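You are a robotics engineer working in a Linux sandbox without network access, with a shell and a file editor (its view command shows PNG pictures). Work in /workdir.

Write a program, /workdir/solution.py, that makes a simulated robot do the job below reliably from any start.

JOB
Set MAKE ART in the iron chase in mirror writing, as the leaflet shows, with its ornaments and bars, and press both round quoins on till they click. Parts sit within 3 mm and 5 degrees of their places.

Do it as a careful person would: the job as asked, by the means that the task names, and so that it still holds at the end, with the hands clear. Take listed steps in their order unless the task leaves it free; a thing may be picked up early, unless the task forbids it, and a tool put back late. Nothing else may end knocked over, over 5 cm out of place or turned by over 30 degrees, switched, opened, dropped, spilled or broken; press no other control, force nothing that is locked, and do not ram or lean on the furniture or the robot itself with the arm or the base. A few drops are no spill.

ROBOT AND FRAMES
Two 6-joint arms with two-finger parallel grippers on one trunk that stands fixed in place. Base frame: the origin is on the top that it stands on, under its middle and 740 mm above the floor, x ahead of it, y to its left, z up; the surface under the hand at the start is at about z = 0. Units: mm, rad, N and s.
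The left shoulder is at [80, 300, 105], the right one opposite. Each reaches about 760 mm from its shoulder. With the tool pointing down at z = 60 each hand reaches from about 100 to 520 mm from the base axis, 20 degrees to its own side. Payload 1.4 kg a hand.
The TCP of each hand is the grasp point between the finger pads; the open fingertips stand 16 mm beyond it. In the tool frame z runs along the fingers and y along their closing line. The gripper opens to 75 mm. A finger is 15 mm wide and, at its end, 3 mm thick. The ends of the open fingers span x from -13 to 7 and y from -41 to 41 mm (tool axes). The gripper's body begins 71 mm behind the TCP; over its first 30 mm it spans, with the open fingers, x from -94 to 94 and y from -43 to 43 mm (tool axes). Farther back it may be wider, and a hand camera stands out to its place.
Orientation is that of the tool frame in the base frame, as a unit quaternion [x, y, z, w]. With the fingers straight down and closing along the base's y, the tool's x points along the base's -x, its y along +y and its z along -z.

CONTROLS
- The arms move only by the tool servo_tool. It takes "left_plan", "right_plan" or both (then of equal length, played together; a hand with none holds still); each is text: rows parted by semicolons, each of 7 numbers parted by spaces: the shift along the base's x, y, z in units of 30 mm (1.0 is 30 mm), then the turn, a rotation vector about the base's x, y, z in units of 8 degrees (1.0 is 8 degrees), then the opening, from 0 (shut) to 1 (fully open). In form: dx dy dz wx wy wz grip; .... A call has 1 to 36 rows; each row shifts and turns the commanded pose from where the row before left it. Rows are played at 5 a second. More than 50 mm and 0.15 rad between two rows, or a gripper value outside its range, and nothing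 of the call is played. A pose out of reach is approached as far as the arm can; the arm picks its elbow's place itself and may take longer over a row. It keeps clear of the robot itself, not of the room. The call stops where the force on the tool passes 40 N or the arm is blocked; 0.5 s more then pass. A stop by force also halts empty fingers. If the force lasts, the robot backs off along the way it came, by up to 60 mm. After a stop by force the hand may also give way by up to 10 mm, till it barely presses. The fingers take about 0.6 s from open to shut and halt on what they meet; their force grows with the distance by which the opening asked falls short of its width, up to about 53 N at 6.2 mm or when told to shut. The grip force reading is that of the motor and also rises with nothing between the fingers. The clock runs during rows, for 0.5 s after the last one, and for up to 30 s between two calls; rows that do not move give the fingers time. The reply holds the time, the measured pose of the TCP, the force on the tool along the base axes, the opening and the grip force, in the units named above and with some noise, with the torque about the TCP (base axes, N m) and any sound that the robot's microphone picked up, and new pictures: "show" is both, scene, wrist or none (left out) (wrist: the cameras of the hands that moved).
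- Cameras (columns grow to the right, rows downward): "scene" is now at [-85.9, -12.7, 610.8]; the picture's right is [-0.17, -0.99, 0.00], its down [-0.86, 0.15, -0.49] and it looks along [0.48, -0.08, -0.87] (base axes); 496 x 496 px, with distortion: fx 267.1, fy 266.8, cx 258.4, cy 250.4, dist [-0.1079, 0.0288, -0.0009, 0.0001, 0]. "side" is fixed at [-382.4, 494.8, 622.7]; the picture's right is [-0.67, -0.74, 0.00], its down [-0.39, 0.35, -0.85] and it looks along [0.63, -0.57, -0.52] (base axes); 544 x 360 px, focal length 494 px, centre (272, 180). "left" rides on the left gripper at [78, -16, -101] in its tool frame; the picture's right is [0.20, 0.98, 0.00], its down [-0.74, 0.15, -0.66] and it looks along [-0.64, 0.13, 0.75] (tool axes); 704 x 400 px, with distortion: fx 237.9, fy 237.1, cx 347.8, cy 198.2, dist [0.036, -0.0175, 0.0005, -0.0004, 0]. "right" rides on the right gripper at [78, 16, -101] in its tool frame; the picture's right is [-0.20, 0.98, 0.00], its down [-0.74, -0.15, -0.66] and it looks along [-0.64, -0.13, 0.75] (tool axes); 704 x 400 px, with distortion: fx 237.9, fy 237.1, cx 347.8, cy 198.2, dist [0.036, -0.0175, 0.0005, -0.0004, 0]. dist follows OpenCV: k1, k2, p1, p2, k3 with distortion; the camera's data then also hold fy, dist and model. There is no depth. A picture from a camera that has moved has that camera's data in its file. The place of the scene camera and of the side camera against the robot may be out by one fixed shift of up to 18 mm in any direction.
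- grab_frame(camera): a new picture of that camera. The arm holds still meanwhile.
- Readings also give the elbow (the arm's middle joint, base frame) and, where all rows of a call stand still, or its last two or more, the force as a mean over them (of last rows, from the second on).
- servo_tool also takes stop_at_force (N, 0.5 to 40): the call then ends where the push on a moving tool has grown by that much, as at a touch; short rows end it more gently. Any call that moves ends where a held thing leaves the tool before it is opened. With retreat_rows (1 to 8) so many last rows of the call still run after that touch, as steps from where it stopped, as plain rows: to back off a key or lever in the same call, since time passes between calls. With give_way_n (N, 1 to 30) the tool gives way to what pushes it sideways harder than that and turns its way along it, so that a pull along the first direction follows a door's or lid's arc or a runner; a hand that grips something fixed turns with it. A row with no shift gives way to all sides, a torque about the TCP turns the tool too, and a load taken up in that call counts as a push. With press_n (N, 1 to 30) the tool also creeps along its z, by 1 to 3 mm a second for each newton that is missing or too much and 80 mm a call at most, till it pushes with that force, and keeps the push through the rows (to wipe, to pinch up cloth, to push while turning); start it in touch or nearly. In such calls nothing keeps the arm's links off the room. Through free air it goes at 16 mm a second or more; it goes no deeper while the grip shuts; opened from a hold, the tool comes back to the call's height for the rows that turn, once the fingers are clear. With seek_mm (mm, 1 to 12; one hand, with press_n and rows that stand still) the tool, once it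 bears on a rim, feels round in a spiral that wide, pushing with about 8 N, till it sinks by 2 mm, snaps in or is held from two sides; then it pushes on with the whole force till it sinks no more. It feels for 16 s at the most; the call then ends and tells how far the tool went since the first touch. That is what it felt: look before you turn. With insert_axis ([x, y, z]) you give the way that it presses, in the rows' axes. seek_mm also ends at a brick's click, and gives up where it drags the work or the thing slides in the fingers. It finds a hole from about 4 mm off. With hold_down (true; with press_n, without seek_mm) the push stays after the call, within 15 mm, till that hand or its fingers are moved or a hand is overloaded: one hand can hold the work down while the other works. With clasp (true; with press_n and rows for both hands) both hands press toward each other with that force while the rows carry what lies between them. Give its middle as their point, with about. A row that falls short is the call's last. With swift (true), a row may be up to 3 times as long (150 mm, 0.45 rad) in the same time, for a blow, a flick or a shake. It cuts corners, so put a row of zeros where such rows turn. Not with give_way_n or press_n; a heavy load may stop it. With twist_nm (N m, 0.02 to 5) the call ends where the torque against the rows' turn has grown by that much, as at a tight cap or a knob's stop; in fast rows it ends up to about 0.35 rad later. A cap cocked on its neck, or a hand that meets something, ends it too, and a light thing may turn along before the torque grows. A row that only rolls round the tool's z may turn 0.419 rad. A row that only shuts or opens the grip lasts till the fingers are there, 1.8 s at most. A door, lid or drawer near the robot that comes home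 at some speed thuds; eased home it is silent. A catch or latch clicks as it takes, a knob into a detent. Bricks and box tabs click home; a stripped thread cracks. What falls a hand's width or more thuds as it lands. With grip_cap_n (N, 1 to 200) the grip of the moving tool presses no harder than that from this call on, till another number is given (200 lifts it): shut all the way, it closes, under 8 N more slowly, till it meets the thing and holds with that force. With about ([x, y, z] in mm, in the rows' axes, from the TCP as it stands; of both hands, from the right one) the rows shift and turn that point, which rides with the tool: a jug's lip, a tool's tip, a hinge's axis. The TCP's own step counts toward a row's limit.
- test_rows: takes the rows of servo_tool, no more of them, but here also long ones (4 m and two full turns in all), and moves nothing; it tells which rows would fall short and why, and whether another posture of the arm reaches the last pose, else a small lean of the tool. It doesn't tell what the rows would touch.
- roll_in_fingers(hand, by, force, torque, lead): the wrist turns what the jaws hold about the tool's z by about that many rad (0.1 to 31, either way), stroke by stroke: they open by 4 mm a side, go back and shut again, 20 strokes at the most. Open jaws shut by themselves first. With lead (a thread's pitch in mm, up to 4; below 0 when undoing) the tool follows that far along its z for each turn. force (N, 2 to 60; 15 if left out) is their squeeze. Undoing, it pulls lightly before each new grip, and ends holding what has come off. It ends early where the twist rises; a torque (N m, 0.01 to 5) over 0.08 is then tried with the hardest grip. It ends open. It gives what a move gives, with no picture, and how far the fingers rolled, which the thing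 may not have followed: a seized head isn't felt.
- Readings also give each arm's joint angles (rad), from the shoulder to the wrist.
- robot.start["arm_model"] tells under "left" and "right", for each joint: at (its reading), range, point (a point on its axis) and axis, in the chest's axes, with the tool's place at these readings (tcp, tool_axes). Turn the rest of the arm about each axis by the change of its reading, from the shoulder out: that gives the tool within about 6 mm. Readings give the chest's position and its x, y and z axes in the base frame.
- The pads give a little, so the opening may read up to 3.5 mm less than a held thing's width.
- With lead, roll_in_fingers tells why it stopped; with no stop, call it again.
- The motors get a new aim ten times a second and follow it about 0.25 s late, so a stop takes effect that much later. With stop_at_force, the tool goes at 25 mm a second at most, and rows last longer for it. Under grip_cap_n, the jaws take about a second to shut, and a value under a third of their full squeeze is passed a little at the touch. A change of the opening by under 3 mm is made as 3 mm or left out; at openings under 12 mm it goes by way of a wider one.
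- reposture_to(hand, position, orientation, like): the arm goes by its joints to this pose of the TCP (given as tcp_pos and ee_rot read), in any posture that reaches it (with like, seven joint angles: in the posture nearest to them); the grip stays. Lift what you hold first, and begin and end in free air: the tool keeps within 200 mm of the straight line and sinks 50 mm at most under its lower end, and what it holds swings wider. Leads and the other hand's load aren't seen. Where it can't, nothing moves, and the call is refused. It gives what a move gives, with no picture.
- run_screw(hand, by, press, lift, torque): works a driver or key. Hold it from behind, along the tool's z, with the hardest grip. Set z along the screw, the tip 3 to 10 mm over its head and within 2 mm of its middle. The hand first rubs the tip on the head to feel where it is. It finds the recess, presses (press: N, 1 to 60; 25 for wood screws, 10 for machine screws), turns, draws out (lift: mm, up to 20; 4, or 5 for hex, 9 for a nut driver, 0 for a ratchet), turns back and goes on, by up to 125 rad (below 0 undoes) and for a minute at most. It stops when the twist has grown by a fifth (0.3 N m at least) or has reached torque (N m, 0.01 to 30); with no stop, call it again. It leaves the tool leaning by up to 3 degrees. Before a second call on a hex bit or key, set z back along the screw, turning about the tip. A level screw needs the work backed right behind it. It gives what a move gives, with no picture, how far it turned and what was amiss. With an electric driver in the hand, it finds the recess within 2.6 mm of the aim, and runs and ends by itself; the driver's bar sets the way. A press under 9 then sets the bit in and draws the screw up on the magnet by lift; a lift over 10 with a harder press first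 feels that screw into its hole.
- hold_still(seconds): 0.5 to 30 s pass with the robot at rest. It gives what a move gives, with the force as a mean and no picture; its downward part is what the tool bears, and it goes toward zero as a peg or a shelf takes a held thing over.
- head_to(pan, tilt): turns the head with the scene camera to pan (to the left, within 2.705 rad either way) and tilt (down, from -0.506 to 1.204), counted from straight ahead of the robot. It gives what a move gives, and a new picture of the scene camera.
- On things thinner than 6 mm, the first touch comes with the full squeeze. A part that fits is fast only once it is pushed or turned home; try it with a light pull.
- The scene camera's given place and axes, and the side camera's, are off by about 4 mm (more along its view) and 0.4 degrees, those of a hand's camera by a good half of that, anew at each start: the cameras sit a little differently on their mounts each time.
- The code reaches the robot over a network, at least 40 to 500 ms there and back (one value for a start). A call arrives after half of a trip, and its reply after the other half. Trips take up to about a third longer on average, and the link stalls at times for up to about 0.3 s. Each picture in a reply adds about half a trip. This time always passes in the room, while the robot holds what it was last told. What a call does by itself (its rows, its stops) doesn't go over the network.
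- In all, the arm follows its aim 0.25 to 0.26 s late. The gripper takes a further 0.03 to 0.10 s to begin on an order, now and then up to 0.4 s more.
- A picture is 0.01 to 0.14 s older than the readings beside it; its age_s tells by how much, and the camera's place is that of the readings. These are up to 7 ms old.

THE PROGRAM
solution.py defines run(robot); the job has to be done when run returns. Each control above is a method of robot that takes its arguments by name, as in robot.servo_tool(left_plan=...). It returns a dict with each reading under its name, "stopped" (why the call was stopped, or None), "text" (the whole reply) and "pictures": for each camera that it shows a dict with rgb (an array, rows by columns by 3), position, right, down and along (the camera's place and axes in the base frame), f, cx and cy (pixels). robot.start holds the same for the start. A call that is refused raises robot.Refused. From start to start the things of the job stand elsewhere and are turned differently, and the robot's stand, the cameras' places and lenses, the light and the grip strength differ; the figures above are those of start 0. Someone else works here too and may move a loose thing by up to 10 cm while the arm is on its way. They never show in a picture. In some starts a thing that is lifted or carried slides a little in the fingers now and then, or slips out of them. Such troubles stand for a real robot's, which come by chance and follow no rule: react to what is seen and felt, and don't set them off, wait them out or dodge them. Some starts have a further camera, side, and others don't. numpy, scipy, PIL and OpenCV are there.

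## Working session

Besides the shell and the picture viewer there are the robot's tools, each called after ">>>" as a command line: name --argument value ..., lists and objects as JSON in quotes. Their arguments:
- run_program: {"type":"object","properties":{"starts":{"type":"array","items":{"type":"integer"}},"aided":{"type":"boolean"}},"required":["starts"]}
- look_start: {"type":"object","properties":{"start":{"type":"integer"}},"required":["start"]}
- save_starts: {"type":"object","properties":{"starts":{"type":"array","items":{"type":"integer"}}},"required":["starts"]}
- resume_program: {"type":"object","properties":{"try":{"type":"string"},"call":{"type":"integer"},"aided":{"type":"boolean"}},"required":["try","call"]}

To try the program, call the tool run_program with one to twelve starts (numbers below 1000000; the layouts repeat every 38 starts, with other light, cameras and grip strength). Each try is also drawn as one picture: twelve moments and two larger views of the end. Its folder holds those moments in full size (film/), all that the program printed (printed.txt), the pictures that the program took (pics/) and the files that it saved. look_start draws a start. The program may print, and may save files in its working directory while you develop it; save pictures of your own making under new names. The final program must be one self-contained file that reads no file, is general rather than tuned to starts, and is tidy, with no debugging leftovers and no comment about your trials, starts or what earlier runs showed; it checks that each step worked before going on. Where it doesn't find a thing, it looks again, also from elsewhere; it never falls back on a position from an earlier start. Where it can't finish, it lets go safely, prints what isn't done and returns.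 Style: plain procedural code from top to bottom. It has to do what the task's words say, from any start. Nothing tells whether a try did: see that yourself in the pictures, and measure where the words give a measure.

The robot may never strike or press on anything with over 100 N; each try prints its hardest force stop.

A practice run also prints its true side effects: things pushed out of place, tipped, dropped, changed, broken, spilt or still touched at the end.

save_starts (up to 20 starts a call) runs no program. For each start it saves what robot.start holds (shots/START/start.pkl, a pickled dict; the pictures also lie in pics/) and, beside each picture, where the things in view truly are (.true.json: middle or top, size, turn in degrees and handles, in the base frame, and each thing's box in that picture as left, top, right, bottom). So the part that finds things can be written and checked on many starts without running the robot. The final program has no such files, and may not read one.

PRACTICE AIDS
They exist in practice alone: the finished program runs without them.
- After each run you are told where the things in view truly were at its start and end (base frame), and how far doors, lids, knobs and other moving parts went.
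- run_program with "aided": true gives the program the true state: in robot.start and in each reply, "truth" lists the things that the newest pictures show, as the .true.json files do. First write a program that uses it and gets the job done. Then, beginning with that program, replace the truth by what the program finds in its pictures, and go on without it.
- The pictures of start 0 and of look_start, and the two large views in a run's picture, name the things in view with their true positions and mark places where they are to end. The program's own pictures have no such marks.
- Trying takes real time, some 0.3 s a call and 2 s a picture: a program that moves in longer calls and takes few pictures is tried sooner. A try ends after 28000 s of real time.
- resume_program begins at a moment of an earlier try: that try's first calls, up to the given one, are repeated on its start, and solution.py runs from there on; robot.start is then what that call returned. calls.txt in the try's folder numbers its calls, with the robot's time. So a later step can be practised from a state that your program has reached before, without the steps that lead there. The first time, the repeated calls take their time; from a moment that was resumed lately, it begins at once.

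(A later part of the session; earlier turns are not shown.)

View /workdir/runs/071_start4055/film.png

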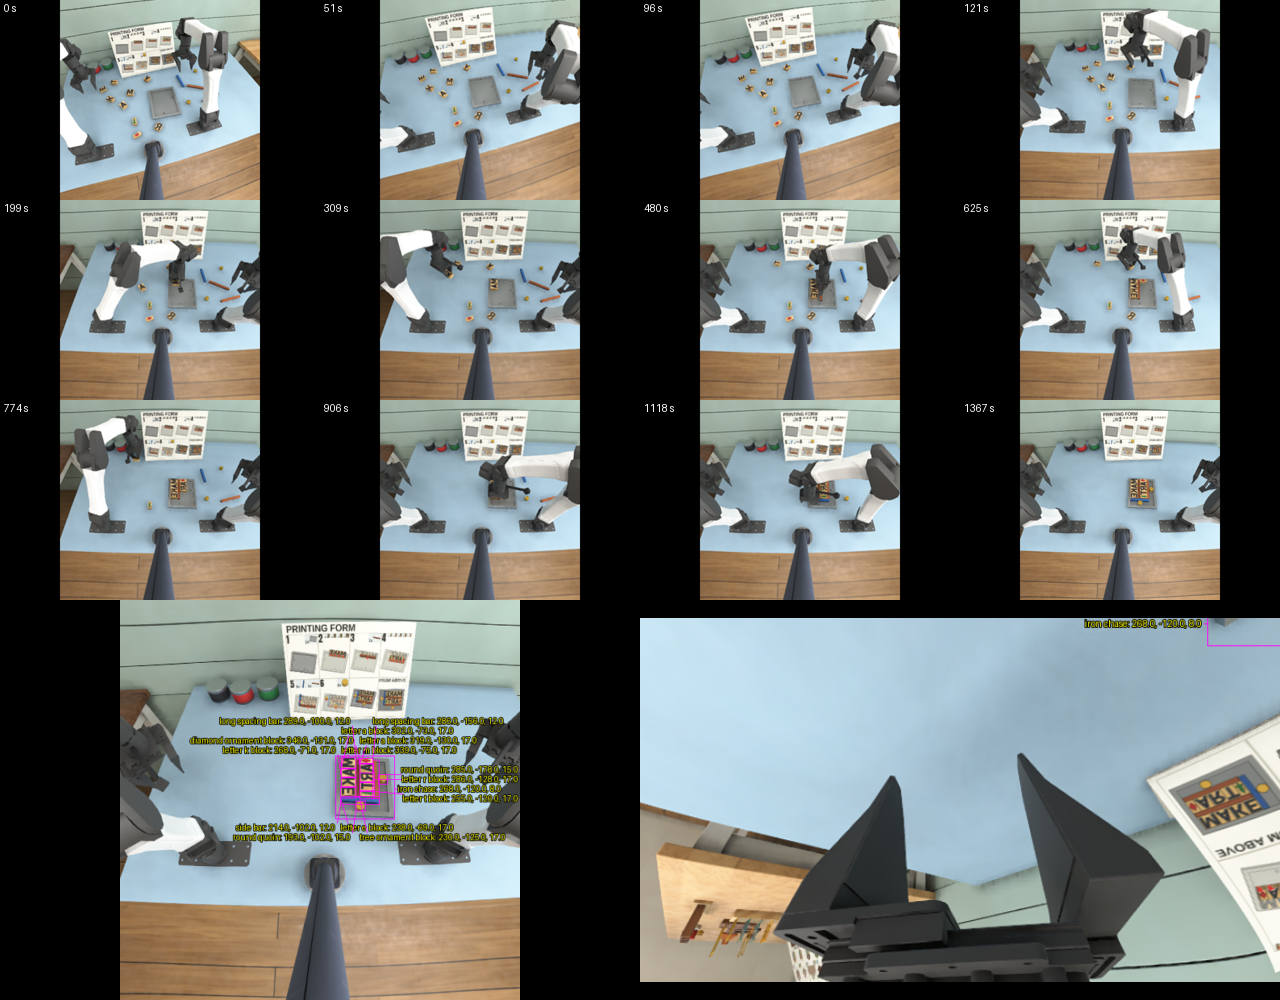

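>>> run_program --starts '[4086,4068,4069,4071,4072,4073,4074,4075,4076,4078,4079,4080]'

```text
start 4086: the program ran to its end; ended at 4260 s after 3168 calls; force stops 0; side effects: none; picture: runs/072_start4086/film.png
truly, at the start (base frame, mm): iron chase middle [220.0, -63.0, 8.0], turned -133.0 degrees; letter m block middle [440.0, 357.0, 12.0], turned -72.0 degrees; letter a block middle [481.0, 116.0, 12.0], turned -179.0 degrees; letter k block middle [231.0, 214.0, 12.0], turned 62.0 degrees; letter e block middle [111.0, 77.0, 12.0], turned 45.0 degrees; diamond ornament block middle [471.0, 243.0, 12.0], turned -173.0 degrees; letter a block middle [620.0, 66.0, 12.0], turned -98.0 degrees; letter r block middle [380.0, 21.0, 12.0], turned 4.0 degrees; letter t block middle [314.0, 276.0, 12.0], turned -14.0 degrees; tree ornament block middle [372.0, 159.0, 12.0], turned 172.0 degrees; long spacing bar middle [214.0, -247.0, 7.0], turned 42.0 degrees; long spacing bar middle [-59.0, -205.0, 7.0], turned -160.0 degrees; side bar middle [313.0, -147.0, 7.0], turned 48.0 degrees; round quoin middle [122.0, -381.0, 10.0], turned 131.0 degrees; round quoin middle [77.0, -144.0, 10.0], turned 8.0 degrees; leaflet middle [432.0, -238.0, 133.0], turned -138.0 degrees
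truly, at the end (base frame, mm): iron chase middle [220.0, -63.0, 8.0], turned -133.0 degrees; letter m block middle [208.0, -146.0, 17.0], turned -133.0 degrees; letter a block middle [234.0, -119.0, 17.0], turned -133.0 degrees; letter k block middle [257.0, -95.0, 17.0], turned -133.0 degrees; letter e block middle [278.0, -72.0, 17.0], turned -133.0 degrees; diamond ornament block middle [160.0, -115.0, 17.0], turned 47.0 degrees; letter a block middle [179.0, -96.0, 17.0], turned -133.0 degrees; letter r block middle [201.0, -72.0, 17.0], turned -133.0 degrees; letter t block middle [223.0, -49.0, 17.0], turned -133.0 degrees; tree ornament block middle [239.0, -31.0, 17.0], turned -133.0 degrees; long spacing bar middle [180.0, -53.0, 12.0], turned 47.0 degrees; long spacing bar middle [221.0, -92.0, 12.0], turned -133.0 degrees; side bar middle [268.0, -33.0, 12.0], turned -44.0 degrees; round quoin middle [128.0, -379.0, 13.0], turned 167.0 degrees; round quoin middle [281.0, -17.0, 15.0], turned -11.0 degrees; leaflet middle [432.0, -238.0, 133.0], turned -138.0 degrees
Trying again: lost sight of the K
Trying again: the K slipped out of the fingers
Trying again: the quoin slipped out of the fingers
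Trying again: the fingers did not close on the quoin
Trying again: the fingers met something beside the quoin
Trying again: found no way to take the quoin
Trying again: found no way to take the quoin
Trying again: the fingers met something beside the quoin
Trying again: found no way to take the quoin
Trying again: found no way to take the quoin
Trying again: found no way to take the quoin
Trying again: found no way to take the quoin
Trying again: found no way to take the quoin
Trying again: found no way to take the quoin
Trying again: found no way to take the quoin
Trying again: the fingers met something beside the quoin
Trying again: found no way to take the quoin
Trying again: found no way to take the quoin
Trying again: found no way to take the quoin
Trying again: the fingers met something beside the quoin
Trying again: found no way to take the quoin
Trying again: found no way to take the quoin
Trying again: found no way to take the quoin
Trying again: found no way to take the quoin
Trying again: the fingers met something beside the quoin
Stopped: too many setbacks
Not done: the quoin of place 14

start 4068: the program ran to its end; ended at 1608 s after 878 calls; force stops 0; side effects: none; picture: runs/072_start4068/film.png
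truly, at the start (base frame, mm): iron chase middle [349.0, -40.0, 8.0], turned -90.0 degrees; letter m block middle [392.0, 131.0, 12.0], turned 113.0 degrees; letter a block middle [171.0, 225.0, 12.0], turned -74.0 degrees; letter k block middle [465.0, 167.0, 12.0], turned 22.0 degrees; letter e block middle [301.0, 362.0, 12.0], turned 144.0 degrees; diamond ornament block middle [503.0, 69.0, 12.0], turned -51.0 degrees; letter a block middle [394.0, 298.0, 12.0], turned 57.0 degrees; letter r block middle [194.0, 291.0, 12.0], turned -172.0 degrees; letter t block middle [250.0, 159.0, 12.0], turned -135.0 degrees; tree ornament block middle [202.0, 73.0, 12.0], turned 163.0 degrees; long spacing bar middle [357.0, -242.0, 7.0], turned 37.0 degrees; long spacing bar middle [148.0, -4.0, 7.0], turned -27.0 degrees; side bar middle [435.0, -359.0, 7.0], turned 86.0 degrees; round quoin middle [489.0, -108.0, 10.0], turned 102.0 degrees; round quoin middle [327.0, -420.0, 10.0], turned -53.0 degrees; ink tin middle [699.0, 320.0, 28.0], turned 0.0 degrees
truly, at the end (base frame, mm): iron chase middle [349.0, -40.0, 8.0], turned -90.0 degrees; letter m block middle [398.0, -109.0, 17.0], turned -90.0 degrees; letter a block middle [342.0, -92.0, 17.0], turned -90.0 degrees; letter k block middle [398.0, -38.0, 17.0], turned -90.0 degrees; letter e block middle [398.0, -7.0, 17.0], turned -90.0 degrees; diamond ornament block middle [342.0, -119.0, 17.0], turned -90.0 degrees; letter a block middle [398.0, -72.0, 17.0], turned -90.0 degrees; letter r block middle [342.0, -59.0, 17.0], turned -90.0 degrees; letter t block middle [342.0, -28.0, 17.0], turned -90.0 degrees; tree ornament block middle [342.0, -3.0, 17.0], turned -90.0 degrees; long spacing bar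 middle [370.0, -61.0, 12.0], turned 90.0 degrees; long spacing bar middle [314.0, -61.0, 12.0], turned -90.0 degrees; side bar middle [364.0, 14.0, 12.0], turned 0.0 degrees; round quoin middle [292.0, -60.0, 15.0], turned -39.0 degrees; round quoin middle [363.0, 35.0, 15.0], turned 105.0 degrees
Trying again: lost sight of the long bar
The form is set and both quoins have clicked.

start 4069: the program ran to its end; ended at 1782 s after 903 calls; force stops 0; side effects: none; picture: runs/072_start4069/film.png
truly, at the start (base frame, mm): iron chase middle [313.0, 120.0, 8.0], turned -6.0 degrees; letter m block middle [133.0, 421.0, 12.0], turned 54.0 degrees; letter a block middle [322.0, 306.0, 12.0], turned 92.0 degrees; letter k block middle [389.0, 465.0, 12.0], turned 143.0 degrees; letter e block middle [487.0, 182.0, 12.0], turned -19.0 degrees; diamond ornament block middle [150.0, 329.0, 12.0], turned 103.0 degrees; letter a block middle [530.0, 404.0, 12.0], turned 66.0 degrees; letter r block middle [93.0, 112.0, 12.0], turned -9.0 degrees; letter t block middle [314.0, 485.0, 12.0], turned -51.0 degrees; tree ornament block middle [477.0, 20.0, 12.0], turned 25.0 degrees; long spacing bar middle [138.0, -153.0, 7.0], turned -107.0 degrees; long spacing bar middle [416.0, -290.0, 7.0], turned 154.0 degrees; side bar middle [291.0, -71.0, 7.0], turned -163.0 degrees; round quoin middle [450.0, -125.0, 10.0], turned 109.0 degrees; round quoin middle [471.0, -56.0, 10.0], turned 78.0 degrees; leaflet middle [647.0, 65.0, 133.0], turned -91.0 degrees
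truly, at the end (base frame, mm): iron chase middle [313.0, 120.0, 8.0], turned -6.0 degrees; letter m block middle [386.0, 161.0, 17.0], turned -6.0 degrees; letter a block middle [349.0, 165.0, 17.0], turned -6.0 degrees; letter k block middle [316.0, 169.0, 17.0], turned -6.0 degrees; letter e block middle [286.0, 172.0, 17.0], turned -6.0 degrees; diamond ornament block middle [390.0, 104.0, 17.0], turned 174.0 degrees; letter a block middle [364.0, 107.0, 17.0], turned -6.0 degrees; letter r block middle [331.0, 111.0, 17.0], turned -6.0 degrees; letter t block middle [300.0, 114.0, 17.0], turned -6.0 degrees; tree ornament block middle [275.0, 117.0, 17.0], turned -6.0 degrees; long spacing bar middle [335.0, 138.0, 12.0], turned -6.0 degrees; long spacing bar middle [329.0, 83.0, 12.0], turned 174.0 degrees; side bar middle [260.0, 140.0, 12.0], turned -96.0 degrees; round quoin middle [239.0, 142.0, 15.0], turned 164.0 degrees; round quoin middle [327.0, 61.0, 15.0], turned 136.0 degrees
The form is set and both quoins have clicked.

start 4071: the program ran to its end; ended at 1586 s after 959 calls; force stops 0; side effects: none; picture: runs/072_start4071/film.png
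truly, at the start (base frame, mm): iron chase middle [303.0, 223.0, 8.0], turned -94.0 degrees; letter m block middle [402.0, 375.0, 12.0], turned 114.0 degrees; letter a block middle [362.0, 488.0, 12.0], turned 54.0 degrees; letter k block middle [239.0, 408.0, 12.0], turned 127.0 degrees; letter e block middle [444.0, 235.0, 12.0], turned -110.0 degrees; diamond ornament block middle [181.0, 474.0, 12.0], turned -32.0 degrees; letter a block middle [454.0, 535.0, 12.0], turned -34.0 degrees; letter r block middle [331.0, 639.0, 12.0], turned -144.0 degrees; letter t block middle [165.0, 378.0, 12.0], turned -41.0 degrees; tree ornament block middle [172.0, 249.0, 12.0], turned -63.0 degrees; long spacing bar middle [318.0, -24.0, 7.0], turned 160.0 degrees; long spacing bar middle [105.0, -30.0, 7.0], turned -126.0 degrees; side bar middle [89.0, 120.0, 7.0], turned -36.0 degrees; round quoin middle [279.0, 75.0, 10.0], turned 12.0 degrees; round quoin middle [329.0, -166.0, 10.0], turned 78.0 degrees; ink tin middle [634.0, 670.0, 28.0], turned 0.0 degrees
truly, at the end (base frame, mm): iron chase middle [303.0, 223.0, 8.0], turned -94.0 degrees; letter m block middle [347.0, 151.0, 17.0], turned -94.0 degrees; letter a block middle [350.0, 188.0, 17.0], turned -94.0 degrees; letter k block middle [352.0, 221.0, 17.0], turned -94.0 degrees; letter e block middle [355.0, 252.0, 17.0], turned -94.0 degrees; diamond ornament block middle [290.0, 145.0, 17.0], turned 86.0 degrees; letter a block middle [292.0, 172.0, 17.0], turned -94.0 degrees; letter r block middle [294.0, 205.0, 17.0], turned -94.0 degrees; letter t block middle [296.0, 236.0, 17.0], turned -94.0 degrees; tree ornament block middle [297.0, 260.0, 17.0], turned -94.0 degrees; long spacing bar middle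 [265.0, 205.0, 12.0], turned 87.0 degrees; long spacing bar middle [323.0, 201.0, 12.0], turned 86.0 degrees; side bar middle [322.0, 276.0, 12.0], turned -6.0 degrees; round quoin middle [323.0, 297.0, 15.0], turned -70.0 degrees; round quoin middle [245.0, 207.0, 15.0], turned 34.0 degrees; leaflet middle [595.0, 221.0, 133.0], turned -94.0 degrees
Trying again: lost sight of the quoin
The form is set and both quoins have clicked.

start 4072: the program ran to its end; ended at 1956 s after 922 calls; force stops 0; side effects: none; picture: runs/072_start4072/film.png
truly, at the start (base frame, mm): iron chase middle [357.0, -173.0, 8.0], turned -92.0 degrees; letter m block middle [350.0, 16.0, 12.0], turned 87.0 degrees; letter a block middle [331.0, 145.0, 12.0], turned 55.0 degrees; letter k block middle [254.0, 83.0, 12.0], turned -145.0 degrees; letter e block middle [453.0, 209.0, 12.0], turned -47.0 degrees; diamond ornament block middle [375.0, 309.0, 12.0], turned 98.0 degrees; letter a block middle [177.0, 135.0, 12.0], turned 162.0 degrees; letter r block middle [530.0, 79.0, 12.0], turned 8.0 degrees; letter t block middle [182.0, 229.0, 12.0], turned 80.0 degrees; tree ornament block middle [468.0, 23.0, 12.0], turned 156.0 degrees; long spacing bar middle [501.0, -159.0, 7.0], turned 86.0 degrees; long spacing bar middle [381.0, -434.0, 7.0], turned 70.0 degrees; side bar middle [178.0, -193.0, 7.0], turned 44.0 degrees; round quoin middle [193.0, -456.0, 10.0], turned -78.0 degrees; round quoin middle [285.0, -437.0, 10.0], turned 109.0 degrees; leaflet middle [642.0, -189.0, 133.0], turned -94.0 degrees
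truly, at the end (base frame, mm): iron chase middle [357.0, -173.0, 8.0], turned -92.0 degrees; letter m block middle [403.0, -244.0, 17.0], turned -92.0 degrees; letter a block middle [347.0, -225.0, 17.0], turned -92.0 degrees; letter k block middle [406.0, -174.0, 17.0], turned -92.0 degrees; letter e block middle [407.0, -143.0, 17.0], turned -92.0 degrees; diamond ornament block middle [346.0, -252.0, 17.0], turned 88.0 degrees; letter a block middle [404.0, -207.0, 17.0], turned -92.0 degrees; letter r block middle [349.0, -192.0, 17.0], turned -92.0 degrees; letter t block middle [350.0, -161.0, 17.0], turned -92.0 degrees; tree ornament block middle [351.0, -136.0, 17.0], turned -92.0 degrees; long spacing bar middle [320.0, -192.0, 12.0], turned -92.0 degrees; long spacing bar middle [377.0, -195.0, 12.0], turned 88.0 degrees; side bar middle [374.0, -119.0, 12.0], turned -4.0 degrees; round quoin middle [374.0, -98.0, 15.0], turned 74.0 degrees; round quoin middle [299.0, -191.0, 15.0], turned -162.0 degrees
The form is set and both quoins have clicked.

start 4073: the program ran to its end; ended at 1441 s after 846 calls; force stops 0; side effects: none; picture: runs/072_start4073/film.png
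truly, at the start (base frame, mm): iron chase middle [361.0, -129.0, 8.0], turned -97.0 degrees; letter m block middle [299.0, 51.0, 12.0], turned 162.0 degrees; letter a block middle [331.0, 192.0, 12.0], turned -72.0 degrees; letter k block middle [457.0, 81.0, 12.0], turned -64.0 degrees; letter e block middle [233.0, 231.0, 12.0], turned 68.0 degrees; diamond ornament block middle [545.0, 83.0, 12.0], turned -21.0 degrees; letter a block middle [422.0, 235.0, 12.0], turned -174.0 degrees; letter r block middle [331.0, -310.0, 12.0], turned -93.0 degrees; letter t block middle [593.0, 220.0, 12.0], turned 38.0 degrees; tree ornament block middle [217.0, 66.0, 12.0], turned -102.0 degrees; long spacing bar middle [471.0, -333.0, 7.0], turned -80.0 degrees; long spacing bar middle [380.0, -476.0, 7.0], turned -49.0 degrees; side bar middle [253.0, -333.0, 7.0], turned 108.0 degrees; round quoin middle [201.0, -192.0, 10.0], turned -72.0 degrees; round quoin middle [418.0, -310.0, 10.0], turned -142.0 degrees; leaflet middle [634.0, -194.0, 133.0], turned -88.0 degrees
truly, at the end (base frame, mm): iron chase middle [361.0, -129.0, 8.0], turned -97.0 degrees; letter m block middle [401.0, -203.0, 17.0], turned -97.0 degrees; letter a block middle [406.0, -166.0, 17.0], turned -97.0 degrees; letter k block middle [410.0, -133.0, 17.0], turned -97.0 degrees; letter e block middle [414.0, -102.0, 17.0], turned -97.0 degrees; diamond ornament block middle [345.0, -206.0, 17.0], turned -97.0 degrees; letter a block middle [348.0, -180.0, 17.0], turned -97.0 degrees; letter r block middle [352.0, -146.0, 17.0], turned -97.0 degrees; letter t block middle [355.0, -115.0, 17.0], turned -97.0 degrees; tree ornament block middle [358.0, -90.0, 17.0], turned -97.0 degrees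; long spacing bar middle [379.0, -152.0, 12.0], turned -97.0 degrees; long spacing bar middle [324.0, -145.0, 12.0], turned 83.0 degrees; side bar middle [382.0, -76.0, 12.0], turned 173.0 degrees; round quoin middle [302.0, -142.0, 15.0], turned -109.0 degrees; round quoin middle [384.0, -55.0, 15.0], turned -131.0 degrees
Trying again: lost sight of the M
The form is set and both quoins have clicked.

start 4074: the program ran to its end; ended at 1416 s after 792 calls; force stops 0; side effects: none; picture: runs/072_start4074/film.png
truly, at the start (base frame, mm): iron chase middle [349.0, -140.0, 8.0], turned -90.0 degrees; letter m block middle [227.0, 9.0, 12.0], turned -155.0 degrees; letter a block middle [89.0, 140.0, 12.0], turned -33.0 degrees; letter k block middle [484.0, 233.0, 12.0], turned -88.0 degrees; letter e block middle [411.0, 137.0, 12.0], turned 102.0 degrees; diamond ornament block middle [476.0, 132.0, 12.0], turned -101.0 degrees; letter a block middle [99.0, 52.0, 12.0], turned -55.0 degrees; letter r block middle [316.0, 43.0, 12.0], turned 31.0 degrees; letter t block middle [406.0, 47.0, 12.0], turned -104.0 degrees; tree ornament block middle [271.0, 115.0, 12.0], turned 115.0 degrees; long spacing bar middle [137.0, -152.0, 7.0], turned -21.0 degrees; long spacing bar middle [481.0, -368.0, 7.0], turned 102.0 degrees; side bar middle [409.0, -344.0, 7.0], turned -86.0 degrees; round quoin middle [262.0, -273.0, 10.0], turned 88.0 degrees; round quoin middle [176.0, -316.0, 10.0], turned -177.0 degrees; ink tin middle [684.0, 320.0, 28.0], turned 0.0 degrees
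truly, at the end (base frame, mm): iron chase middle [349.0, -140.0, 8.0], turned -90.0 degrees; letter m block middle [398.0, -209.0, 17.0], turned -90.0 degrees; letter a block middle [342.0, -192.0, 17.0], turned -90.0 degrees; letter k block middle [398.0, -138.0, 17.0], turned -90.0 degrees; letter e block middle [398.0, -108.0, 17.0], turned -90.0 degrees; diamond ornament block middle [342.0, -219.0, 17.0], turned -90.0 degrees; letter a block middle [398.0, -172.0, 17.0], turned -90.0 degrees; letter r block middle [342.0, -159.0, 17.0], turned -90.0 degrees; letter t block middle [342.0, -128.0, 17.0], turned -90.0 degrees; tree ornament block middle [342.0, -103.0, 17.0], turned -90.0 degrees; long spacing bar middle [370.0, -161.0, 12.0], turned -90.0 degrees; long spacing bar middle [314.0, -160.0, 12.0], turned -90.0 degrees; side bar middle [364.0, -85.0, 12.0], turned 179.0 degrees; round quoin middle [363.0, -65.0, 15.0], turned 65.0 degrees; round quoin middle [292.0, -160.0, 15.0], turned -135.0 degrees
Trying again: lost sight of the diamond
The form is set and both quoins have clicked.

start 4075: the program ran to its end; ended at 1441 s after 787 calls; force stops 0; side effects: none; picture: runs/072_start4075/film.png
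truly, at the start (base frame, mm): iron chase middle [349.0, -40.0, 8.0], turned -90.0 degrees; letter m block middle [194.0, 56.0, 12.0], turned -72.0 degrees; letter a block middle [361.0, 284.0, 12.0], turned -24.0 degrees; letter k block middle [475.0, 172.0, 12.0], turned 21.0 degrees; letter e block middle [543.0, 282.0, 12.0], turned 10.0 degrees; diamond ornament block middle [322.0, 377.0, 12.0], turned 79.0 degrees; letter a block middle [310.0, 150.0, 12.0], turned -32.0 degrees; letter r block middle [271.0, 249.0, 12.0], turned -128.0 degrees; letter t block middle [184.0, 379.0, 12.0], turned -76.0 degrees; tree ornament block middle [204.0, -39.0, 12.0], turned 27.0 degrees; long spacing bar middle [374.0, -302.0, 7.0], turned 61.0 degrees; long spacing bar middle [289.0, -300.0, 7.0], turned -88.0 degrees; side bar middle [249.0, -247.0, 7.0], turned -82.0 degrees; round quoin middle [474.0, -49.0, 10.0], turned -132.0 degrees; round quoin middle [462.0, -201.0, 10.0], turned -101.0 degrees; ink tin middle [699.0, 320.0, 28.0], turned 0.0 degrees
truly, at the end (base frame, mm): iron chase middle [349.0, -40.0, 8.0], turned -90.0 degrees; letter m block middle [398.0, -109.0, 17.0], turned -90.0 degrees; letter a block middle [342.0, -92.0, 17.0], turned -90.0 degrees; letter k block middle [398.0, -38.0, 17.0], turned -90.0 degrees; letter e block middle [398.0, -7.0, 17.0], turned -90.0 degrees; diamond ornament block middle [342.0, -119.0, 17.0], turned -90.0 degrees; letter a block middle [398.0, -72.0, 17.0], turned -90.0 degrees; letter r block middle [342.0, -59.0, 17.0], turned -90.0 degrees; letter t block middle [342.0, -28.0, 17.0], turned -90.0 degrees; tree ornament block middle [342.0, -3.0, 17.0], turned -90.0 degrees; long spacing bar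 middle [370.0, -61.0, 12.0], turned 90.0 degrees; long spacing bar middle [314.0, -61.0, 12.0], turned 90.0 degrees; side bar middle [363.0, 14.0, 12.0], turned 180.0 degrees; round quoin middle [363.0, 35.0, 15.0], turned -74.0 degrees; round quoin middle [292.0, -60.0, 15.0], turned -12.0 degrees
The form is set and both quoins have clicked.

start 4076: the program ran to its end; ended at 1667 s after 898 calls; force stops 0; side effects: none; picture: runs/072_start4076/film.png
truly, at the start (base frame, mm): iron chase middle [403.0, -132.0, 8.0], turned -81.0 degrees; letter m block middle [274.0, 257.0, 12.0], turned 58.0 degrees; letter a block middle [423.0, 60.0, 12.0], turned 121.0 degrees; letter k block middle [258.0, 179.0, 12.0], turned 154.0 degrees; letter e block middle [304.0, 69.0, 12.0], turned 23.0 degrees; diamond ornament block middle [147.0, -63.0, 12.0], turned 67.0 degrees; letter a block middle [261.0, -47.0, 12.0], turned -126.0 degrees; letter r block middle [230.0, -260.0, 12.0], turned 83.0 degrees; letter t block middle [345.0, 139.0, 12.0], turned 108.0 degrees; tree ornament block middle [480.0, 164.0, 12.0], turned -43.0 degrees; long spacing bar middle [305.0, -486.0, 7.0], turned -65.0 degrees; long spacing bar middle [427.0, -328.0, 7.0], turned -33.0 degrees; side bar middle [128.0, -159.0, 7.0], turned 88.0 degrees; round quoin middle [205.0, -103.0, 10.0], turned -94.0 degrees; round quoin middle [407.0, -437.0, 10.0], turned -96.0 degrees; leaflet middle [625.0, -177.0, 133.0], turned -91.0 degrees
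truly, at the end (base frame, mm): iron chase middle [403.0, -132.0, 8.0], turned -81.0 degrees; letter m block middle [462.0, -192.0, 17.0], turned -81.0 degrees; letter a block middle [404.0, -185.0, 17.0], turned -81.0 degrees; letter k block middle [451.0, -123.0, 17.0], turned -81.0 degrees; letter e block middle [446.0, -92.0, 17.0], turned -81.0 degrees; diamond ornament block middle [409.0, -211.0, 17.0], turned -81.0 degrees; letter a block middle [456.0, -156.0, 17.0], turned -81.0 degrees; letter r block middle [399.0, -152.0, 17.0], turned -81.0 degrees; letter t block middle [394.0, -121.0, 17.0], turned -81.0 degrees; tree ornament block middle [390.0, -97.0, 17.0], turned -81.0 degrees; long spacing bar middle [427.0, -149.0, 12.0], turned -81.0 degrees; long spacing bar middle [372.0, -158.0, 12.0], turned 99.0 degrees; side bar middle [409.0, -76.0, 12.0], turned -171.0 degrees; round quoin middle [350.0, -161.0, 15.0], turned -38.0 degrees; round quoin middle [405.0, -55.0, 15.0], turned -8.0 degrees
Trying again: lost sight of the A
Trying again: the A slipped out of the fingers
The form is set and both quoins have clicked.

start 4078: the program ran to its end; ended at 1542 s after 896 calls; force stops 0; side effects: none; picture: runs/072_start4078/film.png
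truly, at the start (base frame, mm): iron chase middle [338.0, -131.0, 8.0], turned -94.0 degrees; letter m block middle [369.0, 94.0, 12.0], turned -148.0 degrees; letter a block middle [566.0, 111.0, 12.0], turned 179.0 degrees; letter k block middle [559.0, -5.0, 12.0], turned 36.0 degrees; letter e block middle [195.0, 285.0, 12.0], turned -32.0 degrees; diamond ornament block middle [301.0, 49.0, 12.0], turned 15.0 degrees; letter a block middle [323.0, 172.0, 12.0], turned 179.0 degrees; letter r block middle [250.0, 189.0, 12.0], turned -61.0 degrees; letter t block middle [107.0, 25.0, 12.0], turned 93.0 degrees; tree ornament block middle [480.0, -102.0, 12.0], turned 91.0 degrees; long spacing bar middle [315.0, -345.0, 7.0], turned -161.0 degrees; long spacing bar middle [277.0, -273.0, 7.0], turned 180.0 degrees; side bar middle [137.0, -122.0, 7.0], turned 88.0 degrees; round quoin middle [196.0, -419.0, 10.0], turned -126.0 degrees; round quoin middle [419.0, -394.0, 10.0], turned -122.0 degrees; leaflet middle [644.0, -271.0, 133.0], turned -96.0 degrees
truly, at the end (base frame, mm): iron chase middle [338.0, -131.0, 8.0], turned -94.0 degrees; letter m block middle [382.0, -203.0, 17.0], turned -94.0 degrees; letter a block middle [327.0, -183.0, 17.0], turned -94.0 degrees; letter k block middle [387.0, -133.0, 17.0], turned -94.0 degrees; letter e block middle [389.0, -102.0, 17.0], turned -94.0 degrees; diamond ornament block middle [326.0, -209.0, 17.0], turned 86.0 degrees; letter a block middle [385.0, -166.0, 17.0], turned -94.0 degrees; letter r block middle [329.0, -150.0, 17.0], turned -94.0 degrees; letter t block middle [331.0, -119.0, 17.0], turned -94.0 degrees; tree ornament block middle [333.0, -94.0, 17.0], turned -94.0 degrees; long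 spacing bar middle [357.0, -153.0, 12.0], turned -94.0 degrees; long spacing bar middle [301.0, -149.0, 12.0], turned -94.0 degrees; side bar middle [356.0, -77.0, 12.0], turned -5.0 degrees; round quoin middle [280.0, -148.0, 15.0], turned -63.0 degrees; round quoin middle [357.0, -57.0, 15.0], turned -118.0 degrees; leaflet middle [644.0, -271.0, 133.0], turned -96.0 degrees
The form is set and both quoins have clicked.

start 4079: the program ran to its end; ended at 1510 s after 1107 calls; force stops 0; side effects: none; picture: runs/072_start4079/film.png
truly, at the start (base frame, mm): iron chase middle [184.0, -72.0, 8.0], turned -164.0 degrees; letter m block middle [368.0, 339.0, 12.0], turned -153.0 degrees; letter a block middle [219.0, 295.0, 12.0], turned 109.0 degrees; letter k block middle [509.0, 307.0, 12.0], turned -115.0 degrees; letter e block middle [277.0, 228.0, 12.0], turned 66.0 degrees; diamond ornament block middle [308.0, 126.0, 12.0], turned -141.0 degrees; letter a block middle [220.0, 381.0, 12.0], turned -94.0 degrees; letter r block middle [448.0, 101.0, 12.0], turned -15.0 degrees; letter t block middle [177.0, 123.0, 12.0], turned -12.0 degrees; tree ornament block middle [286.0, 320.0, 12.0], turned 25.0 degrees; long spacing bar middle [403.0, -178.0, 7.0], turned -10.0 degrees; long spacing bar middle [460.0, 10.0, 7.0], turned 155.0 degrees; side bar middle [412.0, -342.0, 7.0], turned 167.0 degrees; round quoin middle [285.0, -261.0, 10.0], turned 111.0 degrees; round quoin middle [461.0, -63.0, 10.0], turned 32.0 degrees; ink tin middle [699.0, 320.0, 28.0], turned 0.0 degrees
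truly, at the end (base frame, mm): iron chase middle [184.0, -72.0, 8.0], turned -164.0 degrees; letter m block middle [132.0, -138.0, 17.0], turned -164.0 degrees; letter a block middle [167.0, -128.0, 17.0], turned -164.0 degrees; letter k block middle [200.0, -118.0, 17.0], turned -164.0 degrees; letter e block middle [229.0, -110.0, 17.0], turned -164.0 degrees; diamond ornament block middle [107.0, -87.0, 17.0], turned 16.0 degrees; letter a block middle [132.0, -79.0, 17.0], turned -164.0 degrees; letter r block middle [164.0, -70.0, 17.0], turned -164.0 degrees; letter t block middle [194.0, -62.0, 17.0], turned -164.0 degrees; tree ornament block middle [218.0, -55.0, 17.0], turned -164.0 degrees; long spacing bar middle [170.0, -98.0, 12.0], turned 16.0 degrees; long spacing bar middle [155.0, -44.0, 12.0], turned -164.0 degrees; side bar middle [241.0, -71.0, 12.0], turned -74.0 degrees; round quoin middle [261.0, -64.0, 15.0], turned 9.0 degrees; round quoin middle [149.0, -23.0, 15.0], turned 3.0 degrees
The form is set and both quoins have clicked.

start 4080: the program ran to its end; ended at 1710 s after 1005 calls; force stops 0; side effects: none; picture: runs/072_start4080/film.png
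truly, at the start (base frame, mm): iron chase middle [313.0, -203.0, 8.0], turned 10.0 degrees; letter m block middle [469.0, -174.0, 12.0], turned 12.0 degrees; letter a block middle [338.0, -35.0, 12.0], turned 55.0 degrees; letter k block middle [403.0, -22.0, 12.0], turned 93.0 degrees; letter e block middle [142.0, -145.0, 12.0], turned -169.0 degrees; diamond ornament block middle [159.0, -276.0, 12.0], turned -98.0 degrees; letter a block middle [163.0, 203.0, 12.0], turned 110.0 degrees; letter r block middle [509.0, 65.0, 12.0], turned 29.0 degrees; letter t block middle [483.0, 174.0, 12.0], turned 147.0 degrees; tree ornament block middle [112.0, -40.0, 12.0], turned 5.0 degrees; long spacing bar middle [238.0, -395.0, 7.0], turned -118.0 degrees; long spacing bar middle [328.0, -439.0, 7.0], turned -92.0 degrees; side bar middle [410.0, -430.0, 7.0], turned 177.0 degrees; round quoin middle [436.0, -598.0, 10.0], turned 94.0 degrees; round quoin middle [489.0, -339.0, 10.0], turned -134.0 degrees; leaflet middle [654.0, -170.0, 133.0], turned -93.0 degrees
truly, at the end (base frame, mm): iron chase middle [313.0, -203.0, 8.0], turned 10.0 degrees; letter m block middle [372.0, -142.0, 17.0], turned 10.0 degrees; letter a block middle [336.0, -149.0, 17.0], turned 10.0 degrees; letter k block middle [303.0, -155.0, 17.0], turned 10.0 degrees; letter e block middle [273.0, -160.0, 17.0], turned 10.0 degrees; diamond ornament block middle [392.0, -196.0, 17.0], turned -170.0 degrees; letter a block middle [366.0, -200.0, 17.0], turned 10.0 degrees; letter r block middle [333.0, -206.0, 17.0], turned 10.0 degrees; letter t block middle [303.0, -212.0, 17.0], turned 10.0 degrees; tree ornament block middle [279.0, -216.0, 17.0], turned 10.0 degrees; long spacing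 bar middle [330.0, -178.0, 12.0], turned 10.0 degrees; long spacing bar middle [340.0, -234.0, 12.0], turned 10.0 degrees; side bar middle [257.0, -198.0, 12.0], turned -80.0 degrees; round quoin middle [343.0, -255.0, 15.0], turned -59.0 degrees; round quoin middle [236.0, -202.0, 15.0], turned -16.0 degrees
Trying again: lost sight of the K
The form is set and both quoins have clicked.
```

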